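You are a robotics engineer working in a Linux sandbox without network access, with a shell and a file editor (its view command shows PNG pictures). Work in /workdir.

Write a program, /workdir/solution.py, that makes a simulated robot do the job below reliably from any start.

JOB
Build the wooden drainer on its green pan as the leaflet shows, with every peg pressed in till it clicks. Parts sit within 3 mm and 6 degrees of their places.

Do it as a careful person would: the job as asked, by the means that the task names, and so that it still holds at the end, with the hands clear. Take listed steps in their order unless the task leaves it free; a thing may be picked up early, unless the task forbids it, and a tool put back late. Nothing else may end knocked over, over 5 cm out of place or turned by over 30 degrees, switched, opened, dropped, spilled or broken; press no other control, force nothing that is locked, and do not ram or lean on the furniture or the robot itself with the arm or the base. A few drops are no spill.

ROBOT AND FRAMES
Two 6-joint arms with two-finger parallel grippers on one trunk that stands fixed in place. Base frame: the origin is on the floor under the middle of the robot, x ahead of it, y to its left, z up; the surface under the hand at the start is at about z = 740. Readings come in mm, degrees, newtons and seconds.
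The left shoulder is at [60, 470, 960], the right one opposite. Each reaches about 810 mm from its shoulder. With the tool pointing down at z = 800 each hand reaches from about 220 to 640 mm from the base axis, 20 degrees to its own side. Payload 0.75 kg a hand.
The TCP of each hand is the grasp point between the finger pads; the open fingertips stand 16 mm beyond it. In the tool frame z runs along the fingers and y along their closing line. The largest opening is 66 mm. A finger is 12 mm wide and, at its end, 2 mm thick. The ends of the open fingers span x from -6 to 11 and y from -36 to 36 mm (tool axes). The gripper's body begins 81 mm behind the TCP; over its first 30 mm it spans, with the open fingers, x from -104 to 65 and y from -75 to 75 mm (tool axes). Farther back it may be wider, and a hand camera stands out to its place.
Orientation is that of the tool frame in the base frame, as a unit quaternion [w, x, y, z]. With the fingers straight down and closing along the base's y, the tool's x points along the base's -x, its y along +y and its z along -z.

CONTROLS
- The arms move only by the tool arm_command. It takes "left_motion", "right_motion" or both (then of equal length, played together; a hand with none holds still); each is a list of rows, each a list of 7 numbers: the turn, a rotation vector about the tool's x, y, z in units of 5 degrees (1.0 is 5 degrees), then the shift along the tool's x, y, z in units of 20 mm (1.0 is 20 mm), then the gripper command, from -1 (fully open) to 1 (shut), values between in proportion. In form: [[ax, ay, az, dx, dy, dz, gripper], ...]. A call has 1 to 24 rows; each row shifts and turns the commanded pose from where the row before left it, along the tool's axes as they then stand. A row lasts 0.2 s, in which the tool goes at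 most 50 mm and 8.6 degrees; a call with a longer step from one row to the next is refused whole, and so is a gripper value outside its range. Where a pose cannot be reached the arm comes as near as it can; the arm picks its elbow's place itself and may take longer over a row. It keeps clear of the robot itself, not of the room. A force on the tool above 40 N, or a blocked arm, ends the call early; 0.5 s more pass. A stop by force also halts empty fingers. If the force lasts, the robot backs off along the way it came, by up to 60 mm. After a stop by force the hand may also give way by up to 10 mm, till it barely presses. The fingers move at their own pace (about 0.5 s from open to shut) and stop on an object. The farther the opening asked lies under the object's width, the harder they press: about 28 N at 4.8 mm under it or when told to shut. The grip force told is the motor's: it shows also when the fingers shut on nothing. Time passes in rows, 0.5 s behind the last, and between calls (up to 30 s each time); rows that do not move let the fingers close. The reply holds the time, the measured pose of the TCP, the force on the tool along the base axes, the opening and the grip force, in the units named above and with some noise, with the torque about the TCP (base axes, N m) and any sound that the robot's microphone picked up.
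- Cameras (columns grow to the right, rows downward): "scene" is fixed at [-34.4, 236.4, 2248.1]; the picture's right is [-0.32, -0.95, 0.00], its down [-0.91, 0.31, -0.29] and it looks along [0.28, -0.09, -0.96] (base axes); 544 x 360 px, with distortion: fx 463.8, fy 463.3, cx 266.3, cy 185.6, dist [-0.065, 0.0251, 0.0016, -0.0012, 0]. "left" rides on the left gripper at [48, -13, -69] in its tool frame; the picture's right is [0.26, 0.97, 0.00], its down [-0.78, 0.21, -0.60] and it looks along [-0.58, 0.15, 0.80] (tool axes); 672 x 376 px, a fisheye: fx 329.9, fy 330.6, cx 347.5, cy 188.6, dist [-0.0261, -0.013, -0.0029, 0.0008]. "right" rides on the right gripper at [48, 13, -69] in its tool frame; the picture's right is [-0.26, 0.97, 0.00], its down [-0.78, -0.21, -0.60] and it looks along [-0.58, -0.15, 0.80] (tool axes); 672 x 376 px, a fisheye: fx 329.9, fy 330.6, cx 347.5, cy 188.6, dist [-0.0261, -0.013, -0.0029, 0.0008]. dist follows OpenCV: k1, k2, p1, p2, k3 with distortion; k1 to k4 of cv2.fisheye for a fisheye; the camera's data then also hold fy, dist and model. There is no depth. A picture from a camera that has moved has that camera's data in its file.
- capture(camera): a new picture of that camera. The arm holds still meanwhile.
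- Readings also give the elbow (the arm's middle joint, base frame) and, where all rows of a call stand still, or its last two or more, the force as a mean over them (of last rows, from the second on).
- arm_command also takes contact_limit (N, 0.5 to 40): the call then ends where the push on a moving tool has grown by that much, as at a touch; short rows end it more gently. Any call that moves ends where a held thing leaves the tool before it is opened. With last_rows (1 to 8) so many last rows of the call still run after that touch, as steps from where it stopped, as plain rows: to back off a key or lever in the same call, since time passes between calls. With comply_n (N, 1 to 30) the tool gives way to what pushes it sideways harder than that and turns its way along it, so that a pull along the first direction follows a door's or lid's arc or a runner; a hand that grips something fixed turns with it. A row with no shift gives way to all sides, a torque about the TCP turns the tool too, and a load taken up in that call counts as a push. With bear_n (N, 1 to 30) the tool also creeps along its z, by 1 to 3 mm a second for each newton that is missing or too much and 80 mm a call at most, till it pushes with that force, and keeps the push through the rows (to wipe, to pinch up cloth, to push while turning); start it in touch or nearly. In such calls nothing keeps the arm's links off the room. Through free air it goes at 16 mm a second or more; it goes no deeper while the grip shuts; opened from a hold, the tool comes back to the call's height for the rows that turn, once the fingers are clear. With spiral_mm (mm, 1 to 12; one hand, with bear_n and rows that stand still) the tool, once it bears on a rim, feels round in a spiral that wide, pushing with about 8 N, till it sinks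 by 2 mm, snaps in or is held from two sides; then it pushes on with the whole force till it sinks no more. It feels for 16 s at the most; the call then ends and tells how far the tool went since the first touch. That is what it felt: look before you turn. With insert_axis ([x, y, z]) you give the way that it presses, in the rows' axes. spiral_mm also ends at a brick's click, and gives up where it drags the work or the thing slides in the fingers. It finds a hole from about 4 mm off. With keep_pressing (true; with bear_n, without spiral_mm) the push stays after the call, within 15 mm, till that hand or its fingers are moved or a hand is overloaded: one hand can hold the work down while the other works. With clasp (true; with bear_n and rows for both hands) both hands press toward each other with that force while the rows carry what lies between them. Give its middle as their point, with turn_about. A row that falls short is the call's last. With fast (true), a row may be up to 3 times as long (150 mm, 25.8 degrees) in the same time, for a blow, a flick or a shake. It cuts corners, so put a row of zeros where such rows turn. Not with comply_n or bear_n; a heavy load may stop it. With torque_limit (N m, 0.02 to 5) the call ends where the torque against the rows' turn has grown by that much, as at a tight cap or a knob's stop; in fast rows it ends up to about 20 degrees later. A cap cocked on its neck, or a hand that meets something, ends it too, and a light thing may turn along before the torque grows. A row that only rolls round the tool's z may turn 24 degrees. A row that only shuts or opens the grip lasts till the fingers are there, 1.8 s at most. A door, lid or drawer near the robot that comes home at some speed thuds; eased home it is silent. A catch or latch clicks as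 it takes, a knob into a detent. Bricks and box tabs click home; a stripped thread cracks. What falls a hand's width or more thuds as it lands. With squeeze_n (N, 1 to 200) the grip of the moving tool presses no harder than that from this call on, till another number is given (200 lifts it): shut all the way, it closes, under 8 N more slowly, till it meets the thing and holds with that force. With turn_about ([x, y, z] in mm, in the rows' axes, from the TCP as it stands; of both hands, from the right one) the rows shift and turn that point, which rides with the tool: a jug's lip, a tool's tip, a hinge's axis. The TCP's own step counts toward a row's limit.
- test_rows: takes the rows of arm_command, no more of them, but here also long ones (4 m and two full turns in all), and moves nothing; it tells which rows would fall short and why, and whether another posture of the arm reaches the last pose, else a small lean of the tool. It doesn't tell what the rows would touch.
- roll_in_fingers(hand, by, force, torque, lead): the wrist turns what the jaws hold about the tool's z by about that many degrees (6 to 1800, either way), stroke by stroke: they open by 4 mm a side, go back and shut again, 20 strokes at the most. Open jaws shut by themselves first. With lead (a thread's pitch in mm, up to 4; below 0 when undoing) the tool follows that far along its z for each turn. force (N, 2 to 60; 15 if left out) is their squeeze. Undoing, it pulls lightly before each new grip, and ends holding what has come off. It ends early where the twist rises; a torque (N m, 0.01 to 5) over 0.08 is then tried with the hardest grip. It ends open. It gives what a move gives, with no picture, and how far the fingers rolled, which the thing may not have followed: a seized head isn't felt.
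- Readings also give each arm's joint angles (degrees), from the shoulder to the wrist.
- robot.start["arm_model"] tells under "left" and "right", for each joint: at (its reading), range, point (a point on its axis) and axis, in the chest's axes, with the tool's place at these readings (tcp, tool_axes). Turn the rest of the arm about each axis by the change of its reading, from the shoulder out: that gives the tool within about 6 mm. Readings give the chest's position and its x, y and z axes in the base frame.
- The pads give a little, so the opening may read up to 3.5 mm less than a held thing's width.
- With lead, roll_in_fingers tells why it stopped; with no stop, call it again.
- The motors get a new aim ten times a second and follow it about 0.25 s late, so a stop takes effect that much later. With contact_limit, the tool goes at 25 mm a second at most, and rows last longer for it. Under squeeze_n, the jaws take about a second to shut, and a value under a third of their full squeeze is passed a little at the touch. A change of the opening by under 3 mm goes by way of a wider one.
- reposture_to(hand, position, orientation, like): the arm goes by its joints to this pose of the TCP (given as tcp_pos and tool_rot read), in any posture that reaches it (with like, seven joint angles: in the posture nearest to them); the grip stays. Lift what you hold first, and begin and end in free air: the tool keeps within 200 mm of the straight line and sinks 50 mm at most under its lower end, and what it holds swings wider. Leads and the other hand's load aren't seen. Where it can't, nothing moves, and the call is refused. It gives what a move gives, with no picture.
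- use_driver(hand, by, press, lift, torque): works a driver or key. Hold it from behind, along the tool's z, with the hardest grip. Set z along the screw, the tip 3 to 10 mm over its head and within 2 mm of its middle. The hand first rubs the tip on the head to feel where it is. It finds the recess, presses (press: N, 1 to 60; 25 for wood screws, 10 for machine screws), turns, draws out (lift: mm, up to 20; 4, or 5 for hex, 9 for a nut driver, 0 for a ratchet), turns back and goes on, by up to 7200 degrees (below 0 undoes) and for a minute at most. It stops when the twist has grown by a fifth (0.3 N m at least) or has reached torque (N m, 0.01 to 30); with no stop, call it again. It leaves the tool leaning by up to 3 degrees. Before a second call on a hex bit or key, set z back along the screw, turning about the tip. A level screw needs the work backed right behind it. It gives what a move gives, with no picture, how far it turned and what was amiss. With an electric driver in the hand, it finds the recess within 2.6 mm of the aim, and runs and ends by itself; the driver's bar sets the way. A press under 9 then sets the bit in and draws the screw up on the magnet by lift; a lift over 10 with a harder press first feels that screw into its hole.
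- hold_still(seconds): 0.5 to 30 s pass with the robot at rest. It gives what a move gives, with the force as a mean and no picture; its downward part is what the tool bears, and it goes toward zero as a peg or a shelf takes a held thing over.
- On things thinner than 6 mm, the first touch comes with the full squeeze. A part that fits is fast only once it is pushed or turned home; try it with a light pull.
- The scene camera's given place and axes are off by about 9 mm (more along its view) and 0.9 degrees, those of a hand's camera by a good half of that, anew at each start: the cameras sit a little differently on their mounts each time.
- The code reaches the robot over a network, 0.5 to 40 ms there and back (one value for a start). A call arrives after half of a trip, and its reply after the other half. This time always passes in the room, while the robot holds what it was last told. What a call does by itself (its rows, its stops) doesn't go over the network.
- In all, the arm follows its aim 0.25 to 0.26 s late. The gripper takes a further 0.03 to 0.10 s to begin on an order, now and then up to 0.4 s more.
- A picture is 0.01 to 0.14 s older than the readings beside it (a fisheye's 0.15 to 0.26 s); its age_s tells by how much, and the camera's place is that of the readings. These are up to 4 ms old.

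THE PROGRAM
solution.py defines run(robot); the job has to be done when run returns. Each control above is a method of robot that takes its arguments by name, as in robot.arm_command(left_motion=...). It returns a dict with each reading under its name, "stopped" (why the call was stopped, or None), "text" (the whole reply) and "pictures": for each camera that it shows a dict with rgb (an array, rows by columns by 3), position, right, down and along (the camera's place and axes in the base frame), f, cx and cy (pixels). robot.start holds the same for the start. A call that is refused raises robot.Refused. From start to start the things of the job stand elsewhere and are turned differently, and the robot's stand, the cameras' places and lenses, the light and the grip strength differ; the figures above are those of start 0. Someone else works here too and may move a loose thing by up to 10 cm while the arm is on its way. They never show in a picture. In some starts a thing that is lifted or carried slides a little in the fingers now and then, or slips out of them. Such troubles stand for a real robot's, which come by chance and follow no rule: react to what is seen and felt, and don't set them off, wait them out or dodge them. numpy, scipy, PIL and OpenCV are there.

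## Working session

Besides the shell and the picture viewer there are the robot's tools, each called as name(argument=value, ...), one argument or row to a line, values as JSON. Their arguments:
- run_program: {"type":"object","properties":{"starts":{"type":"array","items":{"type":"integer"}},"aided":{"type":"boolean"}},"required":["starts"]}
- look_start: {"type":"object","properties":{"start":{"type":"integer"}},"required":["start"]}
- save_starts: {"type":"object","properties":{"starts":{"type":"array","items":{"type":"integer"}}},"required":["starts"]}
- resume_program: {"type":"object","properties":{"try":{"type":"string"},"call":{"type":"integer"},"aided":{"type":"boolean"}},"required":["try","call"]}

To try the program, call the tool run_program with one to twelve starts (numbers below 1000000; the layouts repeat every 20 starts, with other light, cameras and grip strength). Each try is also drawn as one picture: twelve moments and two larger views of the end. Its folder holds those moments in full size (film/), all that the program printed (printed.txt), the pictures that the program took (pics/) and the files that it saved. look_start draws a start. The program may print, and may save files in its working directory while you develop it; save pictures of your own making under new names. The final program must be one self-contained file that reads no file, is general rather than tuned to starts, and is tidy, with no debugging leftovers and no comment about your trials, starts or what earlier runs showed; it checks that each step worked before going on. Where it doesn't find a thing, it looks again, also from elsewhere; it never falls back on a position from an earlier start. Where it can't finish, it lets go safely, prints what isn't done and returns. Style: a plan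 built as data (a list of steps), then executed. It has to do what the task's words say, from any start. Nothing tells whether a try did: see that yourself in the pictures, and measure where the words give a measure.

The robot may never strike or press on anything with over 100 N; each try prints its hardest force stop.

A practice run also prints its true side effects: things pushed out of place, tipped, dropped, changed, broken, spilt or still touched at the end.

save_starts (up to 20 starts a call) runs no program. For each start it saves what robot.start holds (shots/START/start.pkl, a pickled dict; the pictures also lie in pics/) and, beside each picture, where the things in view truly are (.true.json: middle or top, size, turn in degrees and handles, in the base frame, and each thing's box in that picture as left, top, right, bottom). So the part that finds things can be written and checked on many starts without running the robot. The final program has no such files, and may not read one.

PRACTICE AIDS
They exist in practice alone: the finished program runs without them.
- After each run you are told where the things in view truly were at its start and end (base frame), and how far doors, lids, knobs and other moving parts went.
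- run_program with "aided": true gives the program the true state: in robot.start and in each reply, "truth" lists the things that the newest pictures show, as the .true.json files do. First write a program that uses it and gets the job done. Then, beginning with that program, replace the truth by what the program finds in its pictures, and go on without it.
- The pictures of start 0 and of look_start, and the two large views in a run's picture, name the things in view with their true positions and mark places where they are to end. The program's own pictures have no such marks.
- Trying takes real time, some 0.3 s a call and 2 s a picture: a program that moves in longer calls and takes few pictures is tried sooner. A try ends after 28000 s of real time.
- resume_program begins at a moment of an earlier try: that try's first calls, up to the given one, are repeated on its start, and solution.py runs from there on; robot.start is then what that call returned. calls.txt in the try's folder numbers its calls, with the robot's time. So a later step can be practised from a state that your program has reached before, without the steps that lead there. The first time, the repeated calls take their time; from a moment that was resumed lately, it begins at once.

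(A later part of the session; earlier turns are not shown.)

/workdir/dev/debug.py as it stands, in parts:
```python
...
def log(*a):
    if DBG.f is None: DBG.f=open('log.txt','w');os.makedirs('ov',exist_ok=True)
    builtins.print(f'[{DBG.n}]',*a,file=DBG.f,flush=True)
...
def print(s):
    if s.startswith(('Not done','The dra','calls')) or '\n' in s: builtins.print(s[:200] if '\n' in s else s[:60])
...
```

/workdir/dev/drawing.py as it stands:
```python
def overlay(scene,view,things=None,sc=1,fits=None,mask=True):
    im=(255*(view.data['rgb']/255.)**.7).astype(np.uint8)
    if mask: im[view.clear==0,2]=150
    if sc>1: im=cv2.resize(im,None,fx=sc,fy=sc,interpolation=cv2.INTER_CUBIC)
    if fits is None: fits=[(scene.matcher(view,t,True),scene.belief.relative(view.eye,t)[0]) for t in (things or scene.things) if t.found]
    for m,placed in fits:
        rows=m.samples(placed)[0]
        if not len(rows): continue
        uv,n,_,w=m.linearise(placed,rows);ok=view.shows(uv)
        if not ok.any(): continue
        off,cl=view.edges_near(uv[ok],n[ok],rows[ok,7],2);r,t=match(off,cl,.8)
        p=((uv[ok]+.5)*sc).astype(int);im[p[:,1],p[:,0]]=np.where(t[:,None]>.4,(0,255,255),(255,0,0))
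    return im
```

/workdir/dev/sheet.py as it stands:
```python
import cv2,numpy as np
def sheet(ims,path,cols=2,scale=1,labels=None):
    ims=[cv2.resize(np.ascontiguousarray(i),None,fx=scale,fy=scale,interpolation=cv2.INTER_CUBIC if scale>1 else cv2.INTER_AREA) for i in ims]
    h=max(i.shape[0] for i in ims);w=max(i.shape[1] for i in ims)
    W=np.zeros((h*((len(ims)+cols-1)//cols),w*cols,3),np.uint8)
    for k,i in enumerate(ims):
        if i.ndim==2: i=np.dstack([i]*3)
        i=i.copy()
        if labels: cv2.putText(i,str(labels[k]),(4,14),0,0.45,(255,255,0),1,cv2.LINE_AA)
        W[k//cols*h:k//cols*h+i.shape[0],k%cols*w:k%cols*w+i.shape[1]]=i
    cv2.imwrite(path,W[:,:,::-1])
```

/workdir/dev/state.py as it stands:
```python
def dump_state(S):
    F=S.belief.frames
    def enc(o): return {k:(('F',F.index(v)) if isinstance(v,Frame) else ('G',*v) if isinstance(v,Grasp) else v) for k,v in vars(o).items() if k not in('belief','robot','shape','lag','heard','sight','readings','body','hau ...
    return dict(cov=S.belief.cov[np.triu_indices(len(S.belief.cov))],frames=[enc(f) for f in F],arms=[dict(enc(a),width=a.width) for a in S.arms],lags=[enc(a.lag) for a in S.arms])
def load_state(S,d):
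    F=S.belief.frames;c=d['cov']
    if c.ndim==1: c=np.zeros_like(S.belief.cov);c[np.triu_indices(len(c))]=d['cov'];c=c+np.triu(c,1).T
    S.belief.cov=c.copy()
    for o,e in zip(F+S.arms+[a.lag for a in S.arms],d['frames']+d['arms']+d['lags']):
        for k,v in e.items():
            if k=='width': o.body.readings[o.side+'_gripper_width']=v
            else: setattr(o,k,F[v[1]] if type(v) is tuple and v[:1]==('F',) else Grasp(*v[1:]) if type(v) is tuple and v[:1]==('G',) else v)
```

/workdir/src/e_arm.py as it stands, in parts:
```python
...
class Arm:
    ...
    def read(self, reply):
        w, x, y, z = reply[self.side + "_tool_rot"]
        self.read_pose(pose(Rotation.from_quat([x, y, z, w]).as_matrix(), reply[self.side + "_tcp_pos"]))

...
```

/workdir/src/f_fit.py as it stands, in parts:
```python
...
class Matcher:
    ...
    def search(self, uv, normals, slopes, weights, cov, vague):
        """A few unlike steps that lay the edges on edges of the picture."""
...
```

```bash
cd /workdir && cat src/k_handling.py
```

```text
# ---------------------------------------------------------------- handling

# How far a thing may move in the fingers (tool axes), a hand under load, and a thing on its support.
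GRIPPED = np.array([1.0, 3.0, 1.0, 1.5, 0.6, 2.0])
SETTLED = np.array([0.15, 0.5, 0.15, 0.2, 0.1, 0.3])
SLID = np.array([2.0, 12.0, 2.0, 5.0, 0.6, 7.0])
FLEXED = np.array([0.15, 0.15, 0.15, 0.4, 0.4, 0.4])
NUDGED = np.array([0.05, 0.05, 0.4, 1.0, 1.0, 0.1])
SEATED = np.array([1.0, 0.2, 0.7, 1.5, 1.5, 0.3])
HOVER = 24.0
LIGHT_PUSH, SLIDING_PUSH, FIRM_PUSHES, FINGERTIP_PUSH = 3.0, 6.0, (9.0, 12.0, 15.0), 24.0
STAGES = {BEARER: (0,), PLATE_RAIL: (12, 2), GLASS_RAIL: (12, 2), SHORT_PEG: (8,), TALL_PEG: (8,), POT: (0,), DIVIDER: (77, 62, 30, 5)}


class Seat:
    """The place of a part, given by the seats of the parts that carry it."""

    def __init__(self, name, shape, parent=None, local=np.eye(4), bearers=()):
        self.name, self.shape, self.parent, self.local, self.bearers = name, shape, parent, local, bearers
        self.thing, self.clicked = None, False

    @property
    def filled(self):
        return self.thing is not None and self.thing.seated

    @property
    def supports(self):
        return [seat.thing for seat in self.bearers or [self.parent]]

    def pose(self, height=0.0):
        where = self.parent.thing.world() @ self.local
        if self.bearers:
            near, far = (apply(bearer.world(), (self.local[1, 3], 0, 7)) for bearer in self.supports)
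            where = pose(swing(where[:3, 0], far - near) @ where[:3, :3], (near + far) / 2)
        return where @ at(0, 0, height)

    def miss(self):
        """The step from the seat to its thing, taken at the underside."""
        foot = at(0, 0, -self.shape.half[2])
        return step_of(inverse(self.pose() @ foot) @ self.thing.world() @ foot)

    def gaps(self):
        """How far the worse end of the thing is beside the seat, and how far above it."""
        miss, lever = self.miss(), RAD * 0.75 * self.shape.half[0]
        return norm(miss[3:5]) + abs(miss[2]) * lever * (not self.shape.round), miss[5] + abs(miss[1]) * lever

    def holds(self, height=2.8):
        """Whether the thing stands in the seat, at most that far above it."""
        beside, above = self.gaps()
        return beside < (2.8 if self.shape.round else 4.8) and above < height and norm(self.miss()[:2]) < 5

    def tool_pose(self, arm, height):
        """The tool's pose that has the thing's underside so high over the seat, and as true as the arm can hold it."""
        foot, lean = at(0, 0, -self.shape.half[2]), self.miss() * (1, 1, 1, 0, 0, 0)
        tools = self.pose(height) @ foot @ stepped(np.outer((0, 0.3, 0.6, 1), lean)) @ inverse(self.thing.local @ foot)
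        return tools[np.minimum(joint_room(arm.solve(tools)), 0).argmax()]

    def close(self):
        """From now on the thing is known to sit here."""
        self.thing.seated = True
        self.thing.belief.fuse(self.parent.thing, self.thing, self.local, np.diag(SEATED ** -2), np.zeros(6), np.zeros((6, 6)))


class Worker(Scout):
    """Picks things up, passes them from hand to hand and fits them, all by sight."""

    def watch(self, arms, things):
        """Follows the things, after what they stand on, in a picture of each hand.

        Like Scene.track, it tells whether the last one is there.
        """
        scene = self.scene
        for arm in filter(None, map(scene.holder, things)):
            arm.check_load()
            arm.load.doubt(SETTLED)
        views = [scene.capture(arm) for arm in arms]
        grounds = [ground for ground in (scene.pan, scene.stand) if any(thing.rides_on(ground) for thing in things)]
        for ground in grounds:
            ground.seen = scene.track(views, ground, slack=6 * NUDGED)
            if ground.seen is False:
                scene.lose(ground)
                raise Trouble(f"the {ground.name} is not where it was")
        for thing in things:
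            if thing not in grounds:
                thing.seen = scene.track(views, thing, True, None if thing.seated else SLID if scene.holder(thing) else SHOVED)
        return things[-1].seen

    def listen(self, seat):
        """Tells whether the seat's peg has clicked."""
        seat.clicked |= self.scene.body.heard_click and seat.shape.round
        return seat.clicked

    def close_in(self, arm, thing, grasp, way, opening):
        """Brings the fingers round the thing, coming against that way."""
        def target(gap):
            return shifted(thing.world() @ inverse(grasp.hold), gap * way)

        self.go(arm, arm.solve(target(STAND_OFF)), OPEN)
        for gap in (26, 0):
            seen = self.watch([arm], [thing])
            if seen is False or (gap and not seen):
                if not self.scene.holder(thing):
                    self.scene.lose(thing)
                raise Trouble(f"the {thing.name} is not where it was")
            arm.opening = opening
            arm.follow(arm.line_to(target(gap)), 0.5)
        self.watch([arm], [thing])
        if norm((target(0) - arm.tool.world())[:3, 3]) > 1.8:
            arm.follow(arm.line_to(target(0)), 0.5)

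    def seize(self, arm, thing, grasp, way, opening):
        self.close_in(arm, thing, grasp, way, opening)
        hold = inverse(arm.tool.world()) @ thing.world()
        arm.grip(SHUT)
        if not max(0.2 * grasp.width, grasp.width - 4.5) < arm.width < grasp.width + 2:
            thing.doubt(SLID / 2 if self.scene.holder(thing) else SHOVED)
            raise Trouble(f"the {thing.name} is not gripped")
        offset = step_of(at(*-PINCH) @ hold @ inverse(grasp.hold) @ at(*PINCH)) * (0, 1, 0, 1, 0, 1)
        hold = at(*PINCH) @ stepped(offset) @ at(*-PINCH) @ grasp.hold
        thing.put(arm.tool, hold, GRIPPED, inverse(hold) @ at(*PINCH))
        arm.load, arm.grasp, arm.gripped = thing, grasp, arm.width

    def pick(self, thing, option):
        arm, grasp = option.arm, option.grasp
        thing.relabel(option.turned)
        thing.haunts = [(thing.parent, thing.local)] if thing.parent else []
        boxes = self.planner.obstacles([thing])
        openings = np.minimum(OPEN, grasp.width + np.array([24, 18, 13, 9, 6]))
        widest = next((opening for opening in openings if self.planner.room_at(arm, option.joints, opening, boxes) > 2), openings[-1])
        self.seize(arm, thing, grasp, EZ, widest)
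        arm.shift(35 * EZ)
        self.watch([arm], [thing])

    def hand_over(self, giver, meeting):
        thing, taker = giver.load, self.scene.other(giver)
        self.go(giver, meeting.giver_joints)
        thing.doubt(GRIPPED)
        self.watch([giver], [thing])
        giver.tool.doubt(2 * FLEXED)
        thing.relabel(meeting.turned)
        way = -(thing.world() @ inverse(meeting.grasp.hold))[:3, 2]
        self.seize(taker, thing, meeting.grasp, way, min(OPEN, meeting.grasp.width + 14))
        giver.load = None
        giver.grip(min(OPEN, giver.grasp.width + 12))
        giver.shift(-STAND_OFF * giver.tool.world()[:3, 2], 0.4)
        self.watch([giver, taker], [thing])

    def spot_for(self, arm, seat, tried):
        """Brings the other hand's camera to where it sees the load meet its seat; gives the hands that watch."""
        thing, other = arm.load, self.scene.other(arm)
        half, entry = thing.shape.half, ENTRY[thing.shape]
        points = apply(seat.pose(entry), lattice(-half - (8, 8, 0), (half[0] + 8, half[1] + 8, 14 - half[2]), max(14, half[0] / 4)))
        postures = arm.solve(np.array([seat.pose(height) for height in (0, entry + HOVER + 20)]) @ inverse(thing.local))
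        busy = [each for joints in postures for each in hand_and_arm(arm, joints)]
        _, joints, ray = self.planner.vantage(other, points, 150 + half[0] / 2, 50, tried, busy)
        if joints is None:
            return [arm]
        tried.append(ray)
        self.go(other, joints, OPEN)
        return [other, arm]

    @staticmethod
    def lower(arm, seat, height, push=None):
        arm.follow(arm.line_to(seat.tool_pose(arm, height)), 0.25, None if push is None else -push * EZ)

    def aim(self, eyes, seat, height):
        """Brings the load to that height right over its seat."""
        arm, leeway = eyes[-1], 0.5 if seat.bearers or seat.shape is DIVIDER else 0.8
        for tries, extra in enumerate((10, 4, 1.5, 1, 0.5, 0, 0, 0, None)):
            if self.watch(eyes, seat.supports + [arm.load]) is False:
                raise Trouble(f"the {arm.load.name} is not seen in the hand")
            if all(thing.seen is False for thing in seat.supports):
                raise Trouble(f"the {seat.supports[0].name} is not seen in its place")
            beside, above = seat.gaps()
            if extra is None or (above < height + 5 and beside < leeway + 0.06 * tries):
                return
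            self.lower(arm, seat, height + extra)

    def feel(self, eyes, seat):
        """Sees where the load and its supports have got to in touch; gives its height over the seat."""
        arm = eyes[-1]
        self.scene.pan.doubt(NUDGED)
        for thing in seat.supports:
            thing.doubt(NUDGED / 2)
        arm.tool.doubt(FLEXED)
        arm.load.doubt(2 * SETTLED)
        self.watch(eyes, seat.supports + [arm.load])
        return seat.gaps()[1]

    @staticmethod
    def wiggle(arm, seat, height, radius):
        """Rubs the load round in a widening and closing spiral; the divider only across its slot."""
        angles = np.linspace(0, 720, 49)
        ring = rz(angles)[:, :, 0] * radius * np.sin(angles * RAD / 4)[:, None] * ((0.25, 0.65, 0) if seat.shape is DIVIDER else 1)
        arm.follow(arm.solve(shifted(seat.tool_pose(arm, height), ring @ seat.pose()[:3, :3].T)), radius / 70, -LIGHT_PUSH / 2 * EZ)

    def sink(self, eyes, seat, height):
        """Lowers the load to that height, with a wiggle where it stands on an edge; tells whether it got there."""
        arm = eyes[-1]
        self.lower(arm, seat, height - 1.5, LIGHT_PUSH if height < 5 else 0.0)
        for radius in (2, 3.5, None):
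            if self.listen(seat):
                return True
            reached = self.feel(eyes, seat)
            astray = abs(seat.miss()[3:5]).max() > 4.6
            if reached < height + 3 or astray or radius is None:
                return reached < height + 3 and not astray
            self.wiggle(arm, seat, max(height, reached - 4) - 1, radius)

    @staticmethod
    def release(arm, parent=None):
        thing, arm.load = arm.load, None
        thing.put(parent, inverse(parent.world()) @ thing.world() if parent else thing.world(), np.ones(6))
        arm.rest(min(OPEN, arm.grasp.width + 10))
        arm.shift(30 * EZ)
        arm.grip(OPEN)

    def push_home(self, eyes, seat, tried):
        """Pushes the peg till it clicks; tells whether it has, or is seen from a second side to be well in."""
        arm = eyes[-1]
        for push in FIRM_PUSHES:
            if not self.listen(seat):
                self.lower(arm, seat, 0, push)
            if self.listen(seat):
                return True
            self.wiggle(arm, seat, max(0, self.feel(eyes, seat) - 2), 2)
        arm.rest()
        eyes[:] = self.spot_for(arm, seat, tried)
        arm.load.doubt(SLID / 3)
        self.feel(eyes, seat)
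        return self.listen(seat) or seat.holds(HOLE_DEPTH - 5)

    def place(self, arm, seat, option):
        thing, entry, tried = arm.load, ENTRY[seat.shape], []
        thing.relabel(inverse(option.turned))
        thing.haunts = [(seat.parent.thing, seat.local)]
        self.go(arm, arm.solve(seat.pose(entry + HOVER) @ inverse(thing.local)))
        self.scene.body.heard_click = False
        for _ in range(3):
            thing.doubt(GRIPPED / 2)
            eyes = self.spot_for(arm, seat, tried)
            self.aim(eyes, seat, entry + 2.5)
            sunk = all(self.sink(eyes, seat, max(height, arm.grasp.drop)) for height in STAGES[seat.shape])
            if sunk and (not seat.shape.round or self.push_home(eyes, seat, tried)):
                break
            arm.rest()
            arm.shift((entry + 12 - seat.gaps()[1]) * EZ, 0.15)
        else:
            raise Trouble(f"the {thing.name} does not go in")
        if thing.maybe_reversed and not seat.clicked:
            arm.shift((entry + 12) * EZ, 0.15)
            thing.maybe_reversed = False
            thing.relabel(pose(rx(180)))
            raise Trouble(f"the {thing.name} does not click this way up")
        self.release(arm, seat.parent.thing)
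        thing.local = thing.local @ at(0, 0, -arm.grasp.drop)
        self.check(seat, eyes)

    def press(self, seat):
        """Presses the thing down into its seat with the fingertips."""
        thing = seat.thing
        options = [option for arm in self.scene.arms for option in self.planner.options(thing, thing.world(), arm, presses(thing.shape), 35, True)]
        if not options:
            raise Trouble(f"no hand gets at the top of the {thing.name}")
        _, arm, grasp, turned, _ = min(options, key=lambda option: option.cost)
        grasp, self.scene.body.heard_click = grasp._replace(hold=grasp.hold @ inverse(turned)), False
        self.close_in(arm, thing, grasp, EZ, grasp.width)
        force = FINGERTIP_PUSH if thing.shape.round else FIRM_PUSHES[0]
        arm.follow(arm.line_to(shifted(arm.tool.world(), -(seat.gaps()[1] + PRESS_GAP) * EZ)), 0.1, -force * EZ)
        self.listen(seat)
        arm.rest()
        arm.shift(30 * EZ)
        arm.grip(OPEN)
        thing.put(seat.parent.thing, seat.local, SHOVED / 3)
        self.check(seat, [arm])

    def check(self, seat, eyes):
        """Sees whether the thing sits in its seat, from as many sides as it takes; a peg must have clicked."""
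        thing, tried, votes = seat.thing, [], []
        if self.listen(seat):
            thing.put(seat.parent.thing, seat.local, SNUG)
            seat.close()
            return
        for _ in range(5):
            seen = self.watch(eyes, seat.supports + [thing])
            votes.append(0 if seen is None else 1 if seen and seat.holds() else -1)
            if not -2 < sum(votes) < 1:
                break
            eyes = list(filter(None, [self.face(thing.world()[:3, 3], 200, tried=tried, slant=35)]))
        if sum(votes) > 0 and not seat.shape.round:
            seat.close()
        elif not seen:
            self.scene.lose(thing)

    def set_down(self, arm):
        thing, tool = arm.load, self.planner.free_spot(arm)
        self.go(arm, arm.solve(shifted(tool, STAND_OFF * EZ)))
        arm.follow(arm.line_to(tool), 0.25, -LIGHT_PUSH * EZ)
        self.release(arm)
        if not self.watch([arm], [thing]):
            self.scene.lose(thing)

    def slide_pan(self, distance):
        """Pushes the pan that far away from the robot, or draws it nearer with the fingertips on its floor."""
        way, drawing = np.sign(distance), distance < 0
        idle = way * WALL_GAP / (1 + drawing)
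        pan, (arm, touch) = self.scene.pan, self.planner.shove(distance + idle)
        self.go(arm, arm.solve(self.planner.near_wall() @ at(0, 0, STAND_OFF) @ touch), OPEN)
        for height in (18, 0):
            if not self.watch([arm], [pan]):
                raise Trouble("the pan's wall is not seen")
            arm.follow(arm.line_to(self.planner.near_wall() @ at(0, 0, height) @ touch), 0.3)
        wall = self.planner.near_wall()
        for stroke in (0, distance + idle):
            force = drawing * SLIDING_PUSH * (0.6 * np.sign(stroke) * wall[:3, 0] - EZ)
            arm.follow(arm.line_to(wall @ at(stroke, 0, -1.5 * drawing) @ touch), 0.12, force)
        stroke = (inverse(wall) @ arm.tool.world() - touch)[0, 3]
        pan.local = shifted(pan.local, way * max(0, way * (stroke - idle)) * wall[:3, 0])
        pan.doubt(6 * NUDGED)
        arm.rest()
        arm.shift(40 * EZ - 6 * way * wall[:3, 0])
        self.study(arm, pan, 2)
```

```bash
cd /workdir && cat dev/lg.sh; awk -F'[][]' '$2>=335 && $2<=392' runs/023_start86/log.txt | cut -c1-170 | grep -v "trk L bearer\|trk.*pan" | head -120
```

```text
awk -v a=$2 -v b=$3 '{n=substr($1,2)+0} n>=a&&n<=b' /workdir/runs/$1*/log.txt | grep -v -E "miss [a-z]|sink ->" | grep -E "${4:-.}" | sed -E 's/ +/ /g; s/\[ /[/g; s/ \]/]/g; s/\. / /g; s/\.\]/]/g; s/ True//; s/([^0-9])0\./\1./g' | cut -c1-150
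[335]    trk RL bearer True sc73 [-0.   0.   0.   0.1 -0.   0. ]
[335]    trk RL bearer True sc77/77 [ 0.  -0.  -0.   0.3 -0.  -0. ]
[335]    trk RL plate rail True sc76/81 [-0.  -1.3  0.   0.  -0.  -0. ]
[335] miss -> [ 0.56 -1.8  -0.63  0.57  1.65 14.82]
[335] wiggle left front rail 12.8 2.0 t=427
[336]    mov l [371.  89. 790.] err [-0.2  0.2 -0.4] 0.2deg F [-0.  -0.  -1.5] [-9.2, 12.1, 2.4]
[338]    trk RL bearer True sc76 [-0.   0.  -0.   0.   0.1  0. ]
[338]    trk RL bearer True sc72/75 [-0. -0.  0. -0.  0. -0.]
[338]    trk RL plate rail True sc80/80 [ 0.   0.7  0.1  0.2 -0.  -0.3]
[338] miss -> [ 0.03  0.6  -0.1  -0.21  0.56 12.63]
[338] sink -> True
[338] sink right,left front rail 2.0 t=432
[339]    mov l [372.  88. 788.] err [ 0.5 -1.   9.8] 0.6deg F [-0. -0. -3.] [3.3, -8.0, 21.8]
[341]    trk RL bearer True sc71 [-0.   0.  -0.   0.1  0.   0. ]
[341]    trk RL bearer True sc71/75 [ 0.  -0.   0.   0.1 -0.1 -0. ]
[341]    trk RL plate rail True sc78/81 [-0.2  0.   0.   0.   0.  -0. ]
[341] miss -> [ 0.65  0.01 -0.4   0.54  1.16 10.31]
[341] wiggle left front rail 5.3 2.0 t=434
[342]    mov l [373.  88. 788.] err [ 1.1 -1.4  5.3] 0.5deg F [-0.  -0.  -1.5] [-8.2, 10.0, 9.0]
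[344]    trk RL bearer True sc71 [-0.   0.   0.   0.1  0.   0. ]
[344]    trk RL bearer True sc73 [-0.  -0.   0.  -0.4 -0.  -0. ]
[344]    trk RL plate rail True sc77/82 [-0.   0.4  0.   0.2 -0.1 -0.3]
[344] miss -> [ 0.46 -0.    0.36  0.88  2.83 10.45]
[344] wiggle left front rail 5.5 3.5 t=440
[345]    mov l [371.  89. 785.] err [-0.2  0.6  2.9] 0.3deg F [-0.  -0.  -1.5] [-8.8, 13.0, 6.2]
[347]    trk RL bearer True sc71 [-0.  0.  0.  0.  0.  0.]
[347]    trk RL bearer True sc67/72 [-0.  -0.   0.   0.2  0.1 -0. ]
[347]    trk RL plate rail True sc76/81 [ 0.1 -1.5 -0.3  0.2 -0.  -0.1]
[347] miss -> [ 0.01 -1.68  0.15  0.09  0.16  7.77]
[347] sink -> False
[348] miss -> [-0.07 -1.56  0.19  0.01 -0.09  8.79]
[349]    mov l [372.  90. 804.] err [ 0.2  0.2 -0.7] 0.3deg
[349] spot_for left front rail , t=449
[351]    mov r [433. -77. 892.] err [-0.9  0.6 -3.1] 0.4deg q [ 31.  49.  58.  48.  88. -56.]
[351] aim right,left front rail 20.5 t=456
[353]    trk RL bearer True sc74 [-0.   0.  -0.2 -0.  -0.6 -0. ]
[353]    trk RL bearer True sc49/77 [ 0.   0.   0.1 -0.1  0.1  0. ]
[353]    trk RL plate rail True sc78/80 [ 0.  -0.2  0.1  0.3 -0.1 -0.2]
[353] miss -> [ 0.2  -1.76 -0.02  1.05  1.98 29.98]
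[354]    mov l [373.  89. 809.] err [ 0.9 -0.1  1.6] 0.4deg
[356]    trk RL bearer True sc72 [-0.   0.  -0.   0.  -0.2 -0. ]
[356]    trk RL bearer True sc46/73 [-0.  0.  0. -0.  0.  0.]
[356]    trk RL plate rail True sc79/79 [-0.  -0.   0.   0.1 -0.  -0.2]
[356] miss -> [ 0.41 -0.09 -0.05 -0.17  1.68 31.91]
[357]    mov l [370.  89. 799.] err [-1.7  0.3 -1.6] 0.4deg
[359]    trk RL bearer True sc71 [-0.  -0.  -0.   0.  -0.1 -0. ]
[359]    trk RL bearer True sc45/74 [-0.   0.   0.  -0.1 -0.1  0. ]
[359]    trk RL plate rail True sc79/79 [-0.   0.1  0.  -0.  -0.   0. ]
[359] miss -> [-0.24  0.33  0.04 -0.19 -0.98 23.17]
[360]    mov l [371.  87. 800.] err [-0.6 -1.3  1.3] 0.3deg
[362]    trk RL bearer True sc75 [-0. -0. -0.  0. -0. -0.]
[362]    trk RL bearer True sc47/73 [ 0.   0.   0.   0.2 -0.   0. ]
[362]    trk RL plate rail True sc78/79 [ 0.  0. -0.  0.  0. -0.]
[362] miss -> [ 0.06 -0.16  0.02  1.53 -0.01 23.42]
[363]    mov l [372.  88. 797.] err [-0.1 -0.2 -0.6] 0.3deg
[365]    trk RL bearer True sc73 [ 0. -0. -0.  0.  0. -0.]
[365]    trk RL bearer True sc53/75 [-0.   0.   0.1  0.1  0.   0. ]
[365]    trk RL plate rail True sc76/78 [-0. -0.  0.  0. -0. -0.]
[365] miss -> [ 0.1  -0.04 -0.43  0.11  0.59 20.91]
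[366]    mov l [371.  89. 798.] err [-0.7 -0.1  0. ] 0.2deg
[368]    trk RL bearer True sc76 [ 0. -0.  0.  0.  0. -0.]
[368]    trk RL bearer True sc55/76 [-0.   0.   0.1  0.   0.  -0. ]
[368]    trk RL plate rail True sc78/78 [-0.  -0.   0.   0.  -0.  -0.1]
[368] miss -> [-0.06 -0.03 -0.14  0.13 -0.04 21.06]
[368] sink right,left front rail 12.0 t=464
[369]    mov l [372.  89. 792.] err [0.2 0.2 4.6] 0.4deg F [-0. -0. -0.] [-4.4, 5.4, 9.5]
[371]    trk RL bearer True sc74 [ 0.  -0.   0.   0.2 -0.  -0. ]
[371]    trk RL bearer True sc59/75 [ 0.   0.   0.1  0.4 -0.   0. ]
[371]    trk RL plate rail True sc78/80 [-0.  -1.8 -0.1  0.1  0.   0.1]
[371] miss -> [-0.   -1.92 -0.1  -0.16  0.21 14.34]
[371] wiggle left front rail 12.5 2.0 t=465
[372]    mov l [372.  88. 789.] err [0.1 0.4 0.3] 0.3deg F [-0.  -0.  -1.5] [-12.5, 18.7, 1.0]
[374]    trk RL bearer True sc73 [ 0.  -0.  -0.   0.1  0.1 -0. ]
[374]    trk RL bearer True sc59/67 [ 0.   0.   0.   0.2 -0.2  0. ]
[374]    trk RL plate rail True sc82/80 [ 0.  -0.  -0.1 -0.   0.   0.1]
[374] miss -> [-0.06  0.17 -0.18 -0.92  0.36 12.08]
[374] sink -> True
[374] sink right,left front rail 2.0 t=471
[375]    mov l [374.  88. 787.] err [ 0.8 -0.2 10.2] 0.5deg F [-0. -0. -3.] [0.2, 0.4, 19.8]
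[377]    trk RL bearer True sc67 [ 0.  -0.  -0.   0.1 -0.2 -0. ]
[377]    trk RL bearer True sc57/77 [ 0.  -0.   0.   0.4 -0.1  0. ]
[377]    trk RL plate rail True sc81/79 [-0.   0.7  0.  -0.1 -0.   0.1]
[377] miss -> [ 0.57  0.49 -0.38 -0.42  0.93 10.47]
[377] wiggle left front rail 6.3 2.0 t=473
[378]    mov l [375.  88. 787.] err [1.8 0.1 4.3] 0.4deg F [-0.  -0.  -1.5] [-13.9, 18.9, 7.1]
[380]    trk RL bearer True sc67 [ 0.  -0.   0.  -0.   0.1 -0. ]
[380]    trk RL bearer True sc48/49 [ 0.  -0.  -0.  -0.1 -0.1  0. ]
[380]    trk RL plate rail True sc81/80 [-0.   0.6  0.3  0.1 -0.1 -0.2]
[380] miss -> [ 0.38  0.52  0.26  0.04  2.56 10.78]
[380] wiggle left front rail 6.6 3.5 t=478
[381]    mov l [374.  89. 785.] err [0.1 1.  2.1] 0.4deg F [-0.  -0.  -1.5] [-6.7, 9.0, 5.5]
[383]    trk RL bearer True sc72 [ 0.  -0.  -0.   0.2 -0.  -0. ]
[383]    trk RL bearer True sc52/72 [-0.  -0.  -0.   0.7  0.1  0. ]
[383]    trk RL plate rail True sc83/80 [ 0.  -0.6 -0.3  0.2  0.  -0.1]
[383] miss -> [ 0.04 -0.88  0.06 -0.82 -0.05  8.49]
[383] sink -> False
[384] miss -> [-0.03 -0.91  0.01 -0.79 -1.02  8.36]
[385]    mov l [374.  88. 806.] err [ 0.5 -0.6  1. ] 0.4deg
[385] TROUBLE the plate rail does not go in
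[385] recover t=488
[388]    mov l [375.  87. 857.] err [ 0.8 -0.7  1.4] 0.3deg F [0. 0. 0.] [-3.0, 4.0, -9.2]
[388] find pan t=492
[388] find peg stand t=492
[388] find plate rail t=492
[388] place left front rail  t=492
[389]    mov r [ 208. -472. 1037.] err [-1.3 -0.1 -2.3] 0.5deg q [ -0. -40. 128.   0.  92.  -0.]
[390]    mov l [375.  87. 820.] err [ 0.5 -0.7  1.9] 0.6deg
[390] spot_for left front rail  t=498
[392]    mov r [441. -71. 904.] err [-2.6 -0.6  0.7] 0.3deg q [  35.   36.   74.   38.   64. -113.]
[392] aim right,left front rail 20.5 t=505
```

View /workdir/runs/023_start86/film.png

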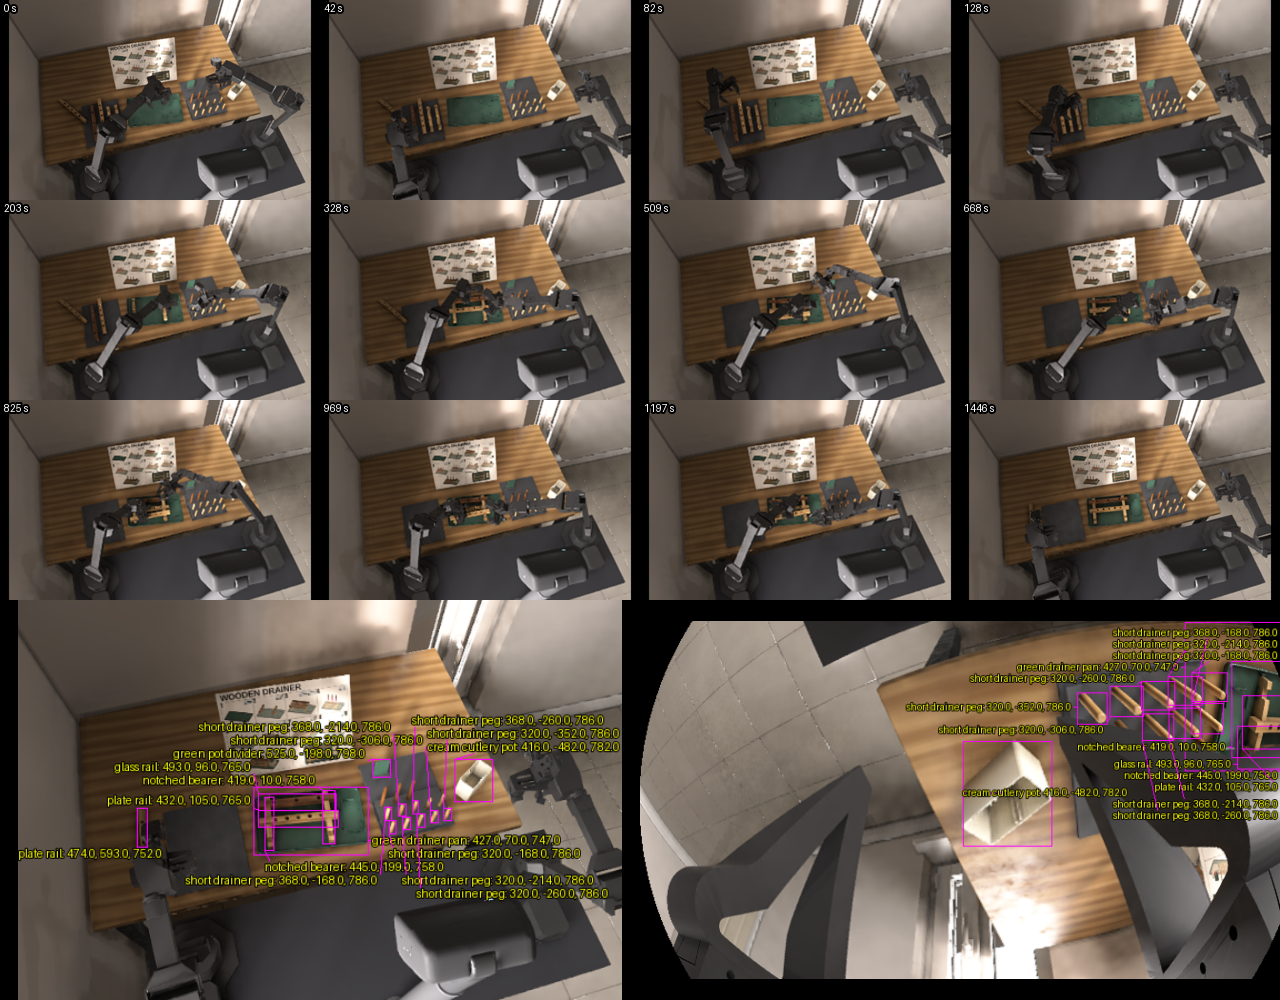

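```bash
cd /workdir && export OMP_NUM_THREADS=1 OPENBLAS_NUM_THREADS=1 && cat dev/ov.py | head -40; python dev/ov.py 023_start86 376 377 382r 383r
```

```text
# ov.py RUN n[r|b][@x,y,zoom] ...   r: raw, b: belief before the picture
exec(open('/workdir/dev/lib.py').read())
if os.path.exists('/workdir/view/a.png'): os.remove('/workdir/view/a.png')
R=sys.argv[1];L=[];I=[]
for n in sys.argv[2:]:
    if ':' in n: R,n=n.split(':')
    n,_,z=n.partition('@');x,y,sc=map(int,z.split(',')) if z else (336,188,1)
    S,v=shot(R,int(n.rstrip('rb')),not n.endswith('b'));L.append(v.n);im=overlay(S,v,sc=sc,mask=False,fits=[] if n.endswith('r') else None)
    if z: im=np.pad(im,((188,188),(224,224),(0,0)))[y*sc:y*sc+376,x*sc:x*sc+448]
    I.append(im)
sheet(I,'/workdir/view/a.png',min(1344//max(i.shape[1] for i in I),len(I)),1,L)
```

View /workdir/view/a.png

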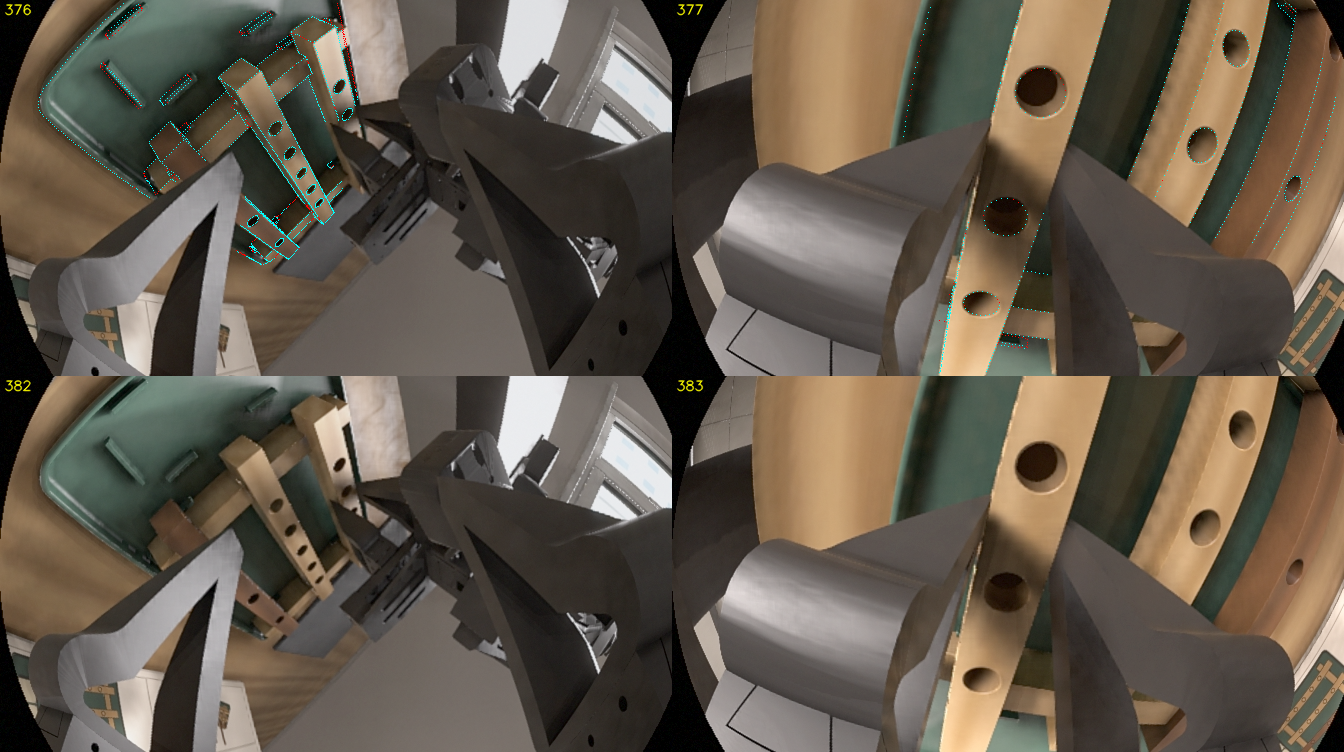

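```bash
cd /workdir && export OMP_NUM_THREADS=1 OPENBLAS_NUM_THREADS=1 && grep -n "TROUBLE\|set_down\|^\[[0-9]*\] pick" runs/023_start86/log.txt | cut -c1-120; python dev/ov.py 023_start86 382@315,55,4 382r@315,55,4 346r 346
```

```text
80:[60] pick bearer  t=137
144:[100] pick bearer  t=175
211:[143] pick plate rail  t=222
314:[193] pick glass rail  t=270
481:[274] pick plate rail  t=350
710:[385] TROUBLE the plate rail does not go in
945:[500] TROUBLE the plate rail does not go in
1141:[598] TROUBLE the plate rail does not go in
1342:[696] TROUBLE the plate rail does not go in
1543:[798] TROUBLE the plate rail does not go in
1714:[882] TROUBLE the plate rail does not go in
1717:[885] set_down left t=1050
1728:[893] pick plate rail  t=1068
1918:[987] TROUBLE the plate rail does not go in
2137:[1096] TROUBLE the plate rail does not go in
2338:[1200] TROUBLE the plate rail does not go in
2343:[1203] set_down left t=1413
```

View /workdir/view/a.png

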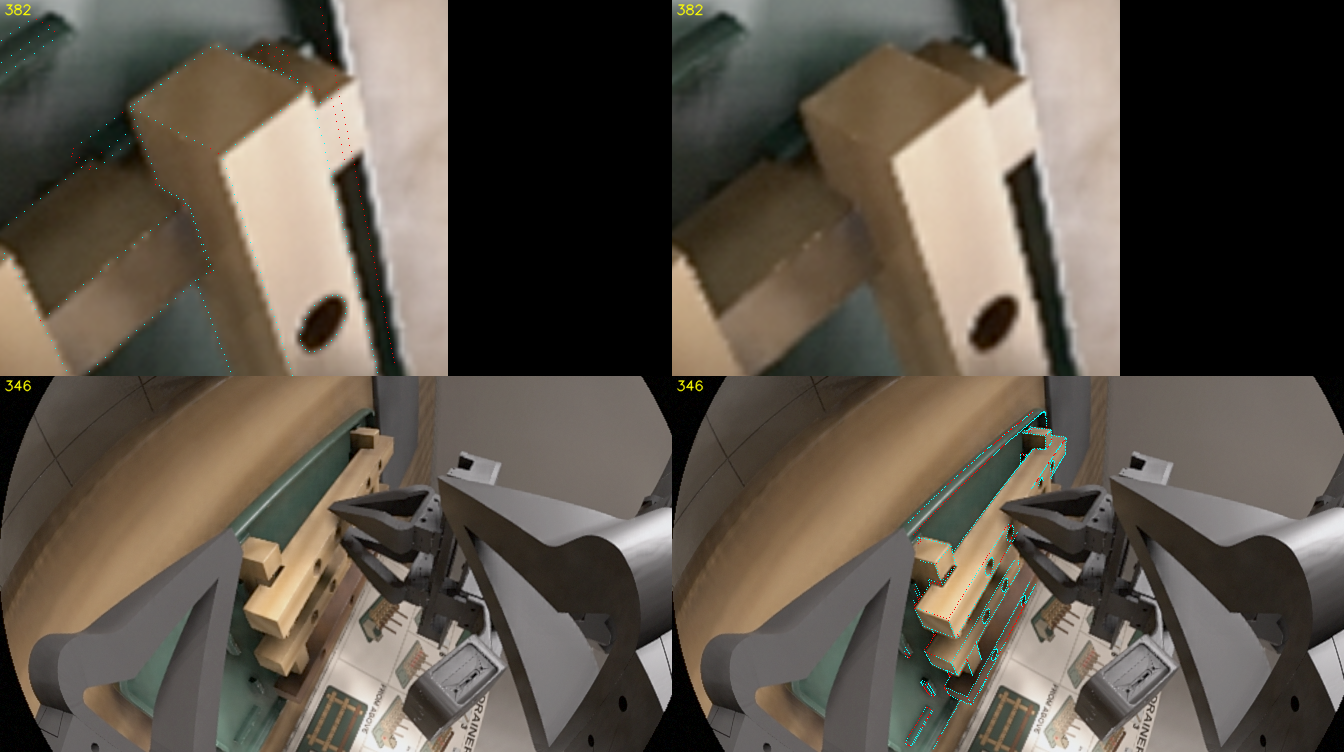

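```bash
cd /workdir && export OMP_NUM_THREADS=1 OPENBLAS_NUM_THREADS=1 && cat dev/lib.py | head -50; cat > /tmp/a.py <<'E'
import re,sys
L=open('/workdir/runs/023_start86/log.txt').read().split('\n')
on=False;out=[]
for l in L:
    if re.search(r'\] aim .*front rail',l): 
        if out: print(' '.join(out))
        out=[l.split()[0]];on=False
    if '] sink ' in l and 'front' in l: on=True;out.append('|')
    if on and 'miss ->' in l:
        m=[float(x) for x in l.split('[')[2].rstrip(']').split()];out.append(f'{m[5]:.1f}({m[1]:+.1f})')
print(' '.join(out))
E
python /tmp/a.py
```

```text
import sys,pickle,json,time,glob,os; sys.path.insert(0,'/workdir/dev')
for _f in sorted(glob.glob('/workdir/src/*.py')): exec(compile(open(_f).read(),_f,'exec'))
from sheet import sheet
np.set_printoptions(suppress=True,precision=2,linewidth=200)
exec(open('/workdir/dev/drawing.py').read())
def unpack(r):
    r=dict(r);r['pictures']={k:dict(p,rgb=cv2.imdecode(p['rgb'],1)) for k,p in r['pictures'].items()};return r
class Obj: pass
def survey(s):
    L=pickle.load(open(f'/workdir/data/survey{s}.pkl','rb'));r=Obj();r.start=unpack(L[0][1]);return r,L[1:18]
def truths(s):
    seen={}
    for c in ['scene','left','right']:
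        for t in json.load(open(f'/workdir/shots/{s%20}/pics/000_{c}.true.json'))['things']: seen[(t['name'],tuple(t['centre']))]=t
    return list(seen.values())
KEY={'pan':'pan','bearer':'bearer','plate rail':'plate rail','glass rail':'glass rail','pot':'cutlery','divider':'divider'}
def true_of(s,name):
    T=truths(s)
    if name=='peg stand':
        c=[t for t in T if 'divider' in t['name']][0]['centre'];return [(np.array([c[0]-157,c[1]-62,748]),0,0)]
    return [(np.array(t['centre']),t['yaw']+90*(name in('bearer','pot')),t['tilt']) for t in T if KEY[name] in t['name']]
def survey_view(s,want):
    r,L=survey(s);S=Scene(r);k=-1
    for e in L:
        if e[0]=='move': getattr(S,e[1]).read(e[5]);continue
        k+=1;v=S.view_of(getattr(S,e[1],None),unpack(e[2])['pictures'][e[1]])
        if k==want: return S,v
def rundir(r): return sorted(glob.glob(f'/workdir/runs/{r}*'),key=len)[0]
def shots_of(r): return sorted(int(os.path.basename(f)[:-4]) for f in glob.glob(rundir(r)+'/ov/*.pkl'))
def shot(r,n,after=False):
    """scene and view at capture n (or the last one before it); after: belief as the program left it"""
    d=rundir(r);K=shots_of(r);n=max(k for k in K if k<=n)
    P=sorted([f for f in glob.glob(d+'/pics/*.png')],key=lambda f:int(os.path.basename(f).split('_')[0]))[-len(K):]
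    rec=pickle.load(open(f'{d}/ov/{n}.pkl','rb'));st,side,data=rec[:3];data['rgb']=cv2.imread(P[K.index(n)])[:,:,::-1].copy()
    ro=Obj();ro.start=pickle.load(open('/workdir/shots/0/start.pkl','rb'));S=Scene(ro);load_state(S,rec[3] if after and len(rec)>3 else st)
    for a in S.arms: a.calibrations=9
    v=S.view_of(getattr(S,side) if side else None,data);v.n=n;return S,v
exec(open('/workdir/dev/state.py').read())
def seats_of(S):
    seats=leaflet_seats(S.pan);used=[]
    for s in seats:
        if not all(s.supports): continue
        t=min([t for t in S.things if t.shape is s.shape],key=lambda t:norm((t.world()-s.pose())[:3,3]))
        if norm((t.world()-s.pose())[:3,3])<15: s.thing=t
    return {s.name.replace(' of the','').replace(' rail',''):s for s in seats}
def wrap(a,p=360.): return (a+p/2)%p-p/2
[288] | 11.0(+0.1) | 7.6(-1.2) 6.0(-2.5) 5.7(-2.6) 5.6(-2.7)
[321] | 14.8(-1.8) 12.6(+0.6) | 10.3(+0.0) 10.4(-0.0) 7.8(-1.7) 8.8(-1.6)
[351] | 14.3(-1.9) 12.1(+0.2) | 10.5(+0.5) 10.8(+0.5) 8.5(-0.9) 8.4(-0.9)
[392] | 10.6(+0.0) | 7.7(-1.1) 7.6(-1.2) 7.6(-1.3) 7.7(-1.2)
[433] | 11.7(-0.8) | 8.9(-0.6) 9.0(-0.6) 9.2(-0.6) 9.5(-0.7)
[467] | 15.0(-2.3) 14.2(-1.8) 13.9(-1.9) 14.2(-1.9)
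[506] | 14.0(-2.1) 14.0(-2.0) 13.9(-1.9) 15.8(-2.1)
[542] | 17.4(+0.2) 14.2(-2.4) 14.1(-2.5) 14.4(-2.8)
[577] | 14.5(-2.0) 14.1(-2.4) 14.1(-2.4) 15.5(-2.5)
[606] | 13.5(-2.3) 13.7(-2.2) 13.3(-2.2) 13.5(-2.2)
[635] | 13.7(-2.1) 13.0(-2.2) 12.8(-2.1) 12.7(-2.1)
[659] | 13.7(-2.0) 13.2(-2.1) 13.3(-2.2) 13.3(-2.1)
[703] | 14.1(-1.7) 14.1(-1.8) 14.6(-1.9) 14.9(-1.9)
[736] | 14.6(-1.8) 14.5(-1.7) 14.9(-1.9) 14.8(-2.0)
[771] | 18.6(+0.1) 14.5(-2.0) 14.7(-2.1) 14.8(-2.1)
[806] | 14.3(-2.2) 13.9(-2.2) 13.8(-2.1) 13.8(-2.2)
[826] | 14.1(-2.4) 13.7(-2.2) 13.7(-2.2) 14.0(-2.4)
[854] | 14.3(-2.4) 14.4(-2.4) 14.4(-2.4) 14.6(-2.4) -3.7(-0.4)
[906] | 18.3(-0.1) 15.2(-2.0) 13.8(-2.2) 14.0(-2.1)
[941] | 14.0(-2.3) 13.9(-2.3) 13.7(-2.3) 13.9(-2.3)
[965] | 14.3(-2.2) 14.6(-2.1) 14.0(-2.3) 14.3(-2.3)
[994] | 14.2(-2.3) 14.6(-2.0) 14.2(-2.5) 14.7(-2.5)
[1033] | 14.8(-2.4) 15.1(-1.8) 14.8(-2.6) 15.5(-2.6)
[1072] | 14.5(-2.0) 14.1(-2.4) 14.3(-2.6) 15.0(-2.6)
[1103] | 14.4(-2.4) 14.7(-2.6) 14.5(-2.5) 15.1(-2.5)
[1132] | 14.2(-2.4) 14.0(-2.6) 13.7(-2.5) 14.5(-2.5)
[1173] | 14.7(-2.6) 14.5(-2.9) 15.3(-3.4) 16.0(-3.5)
```

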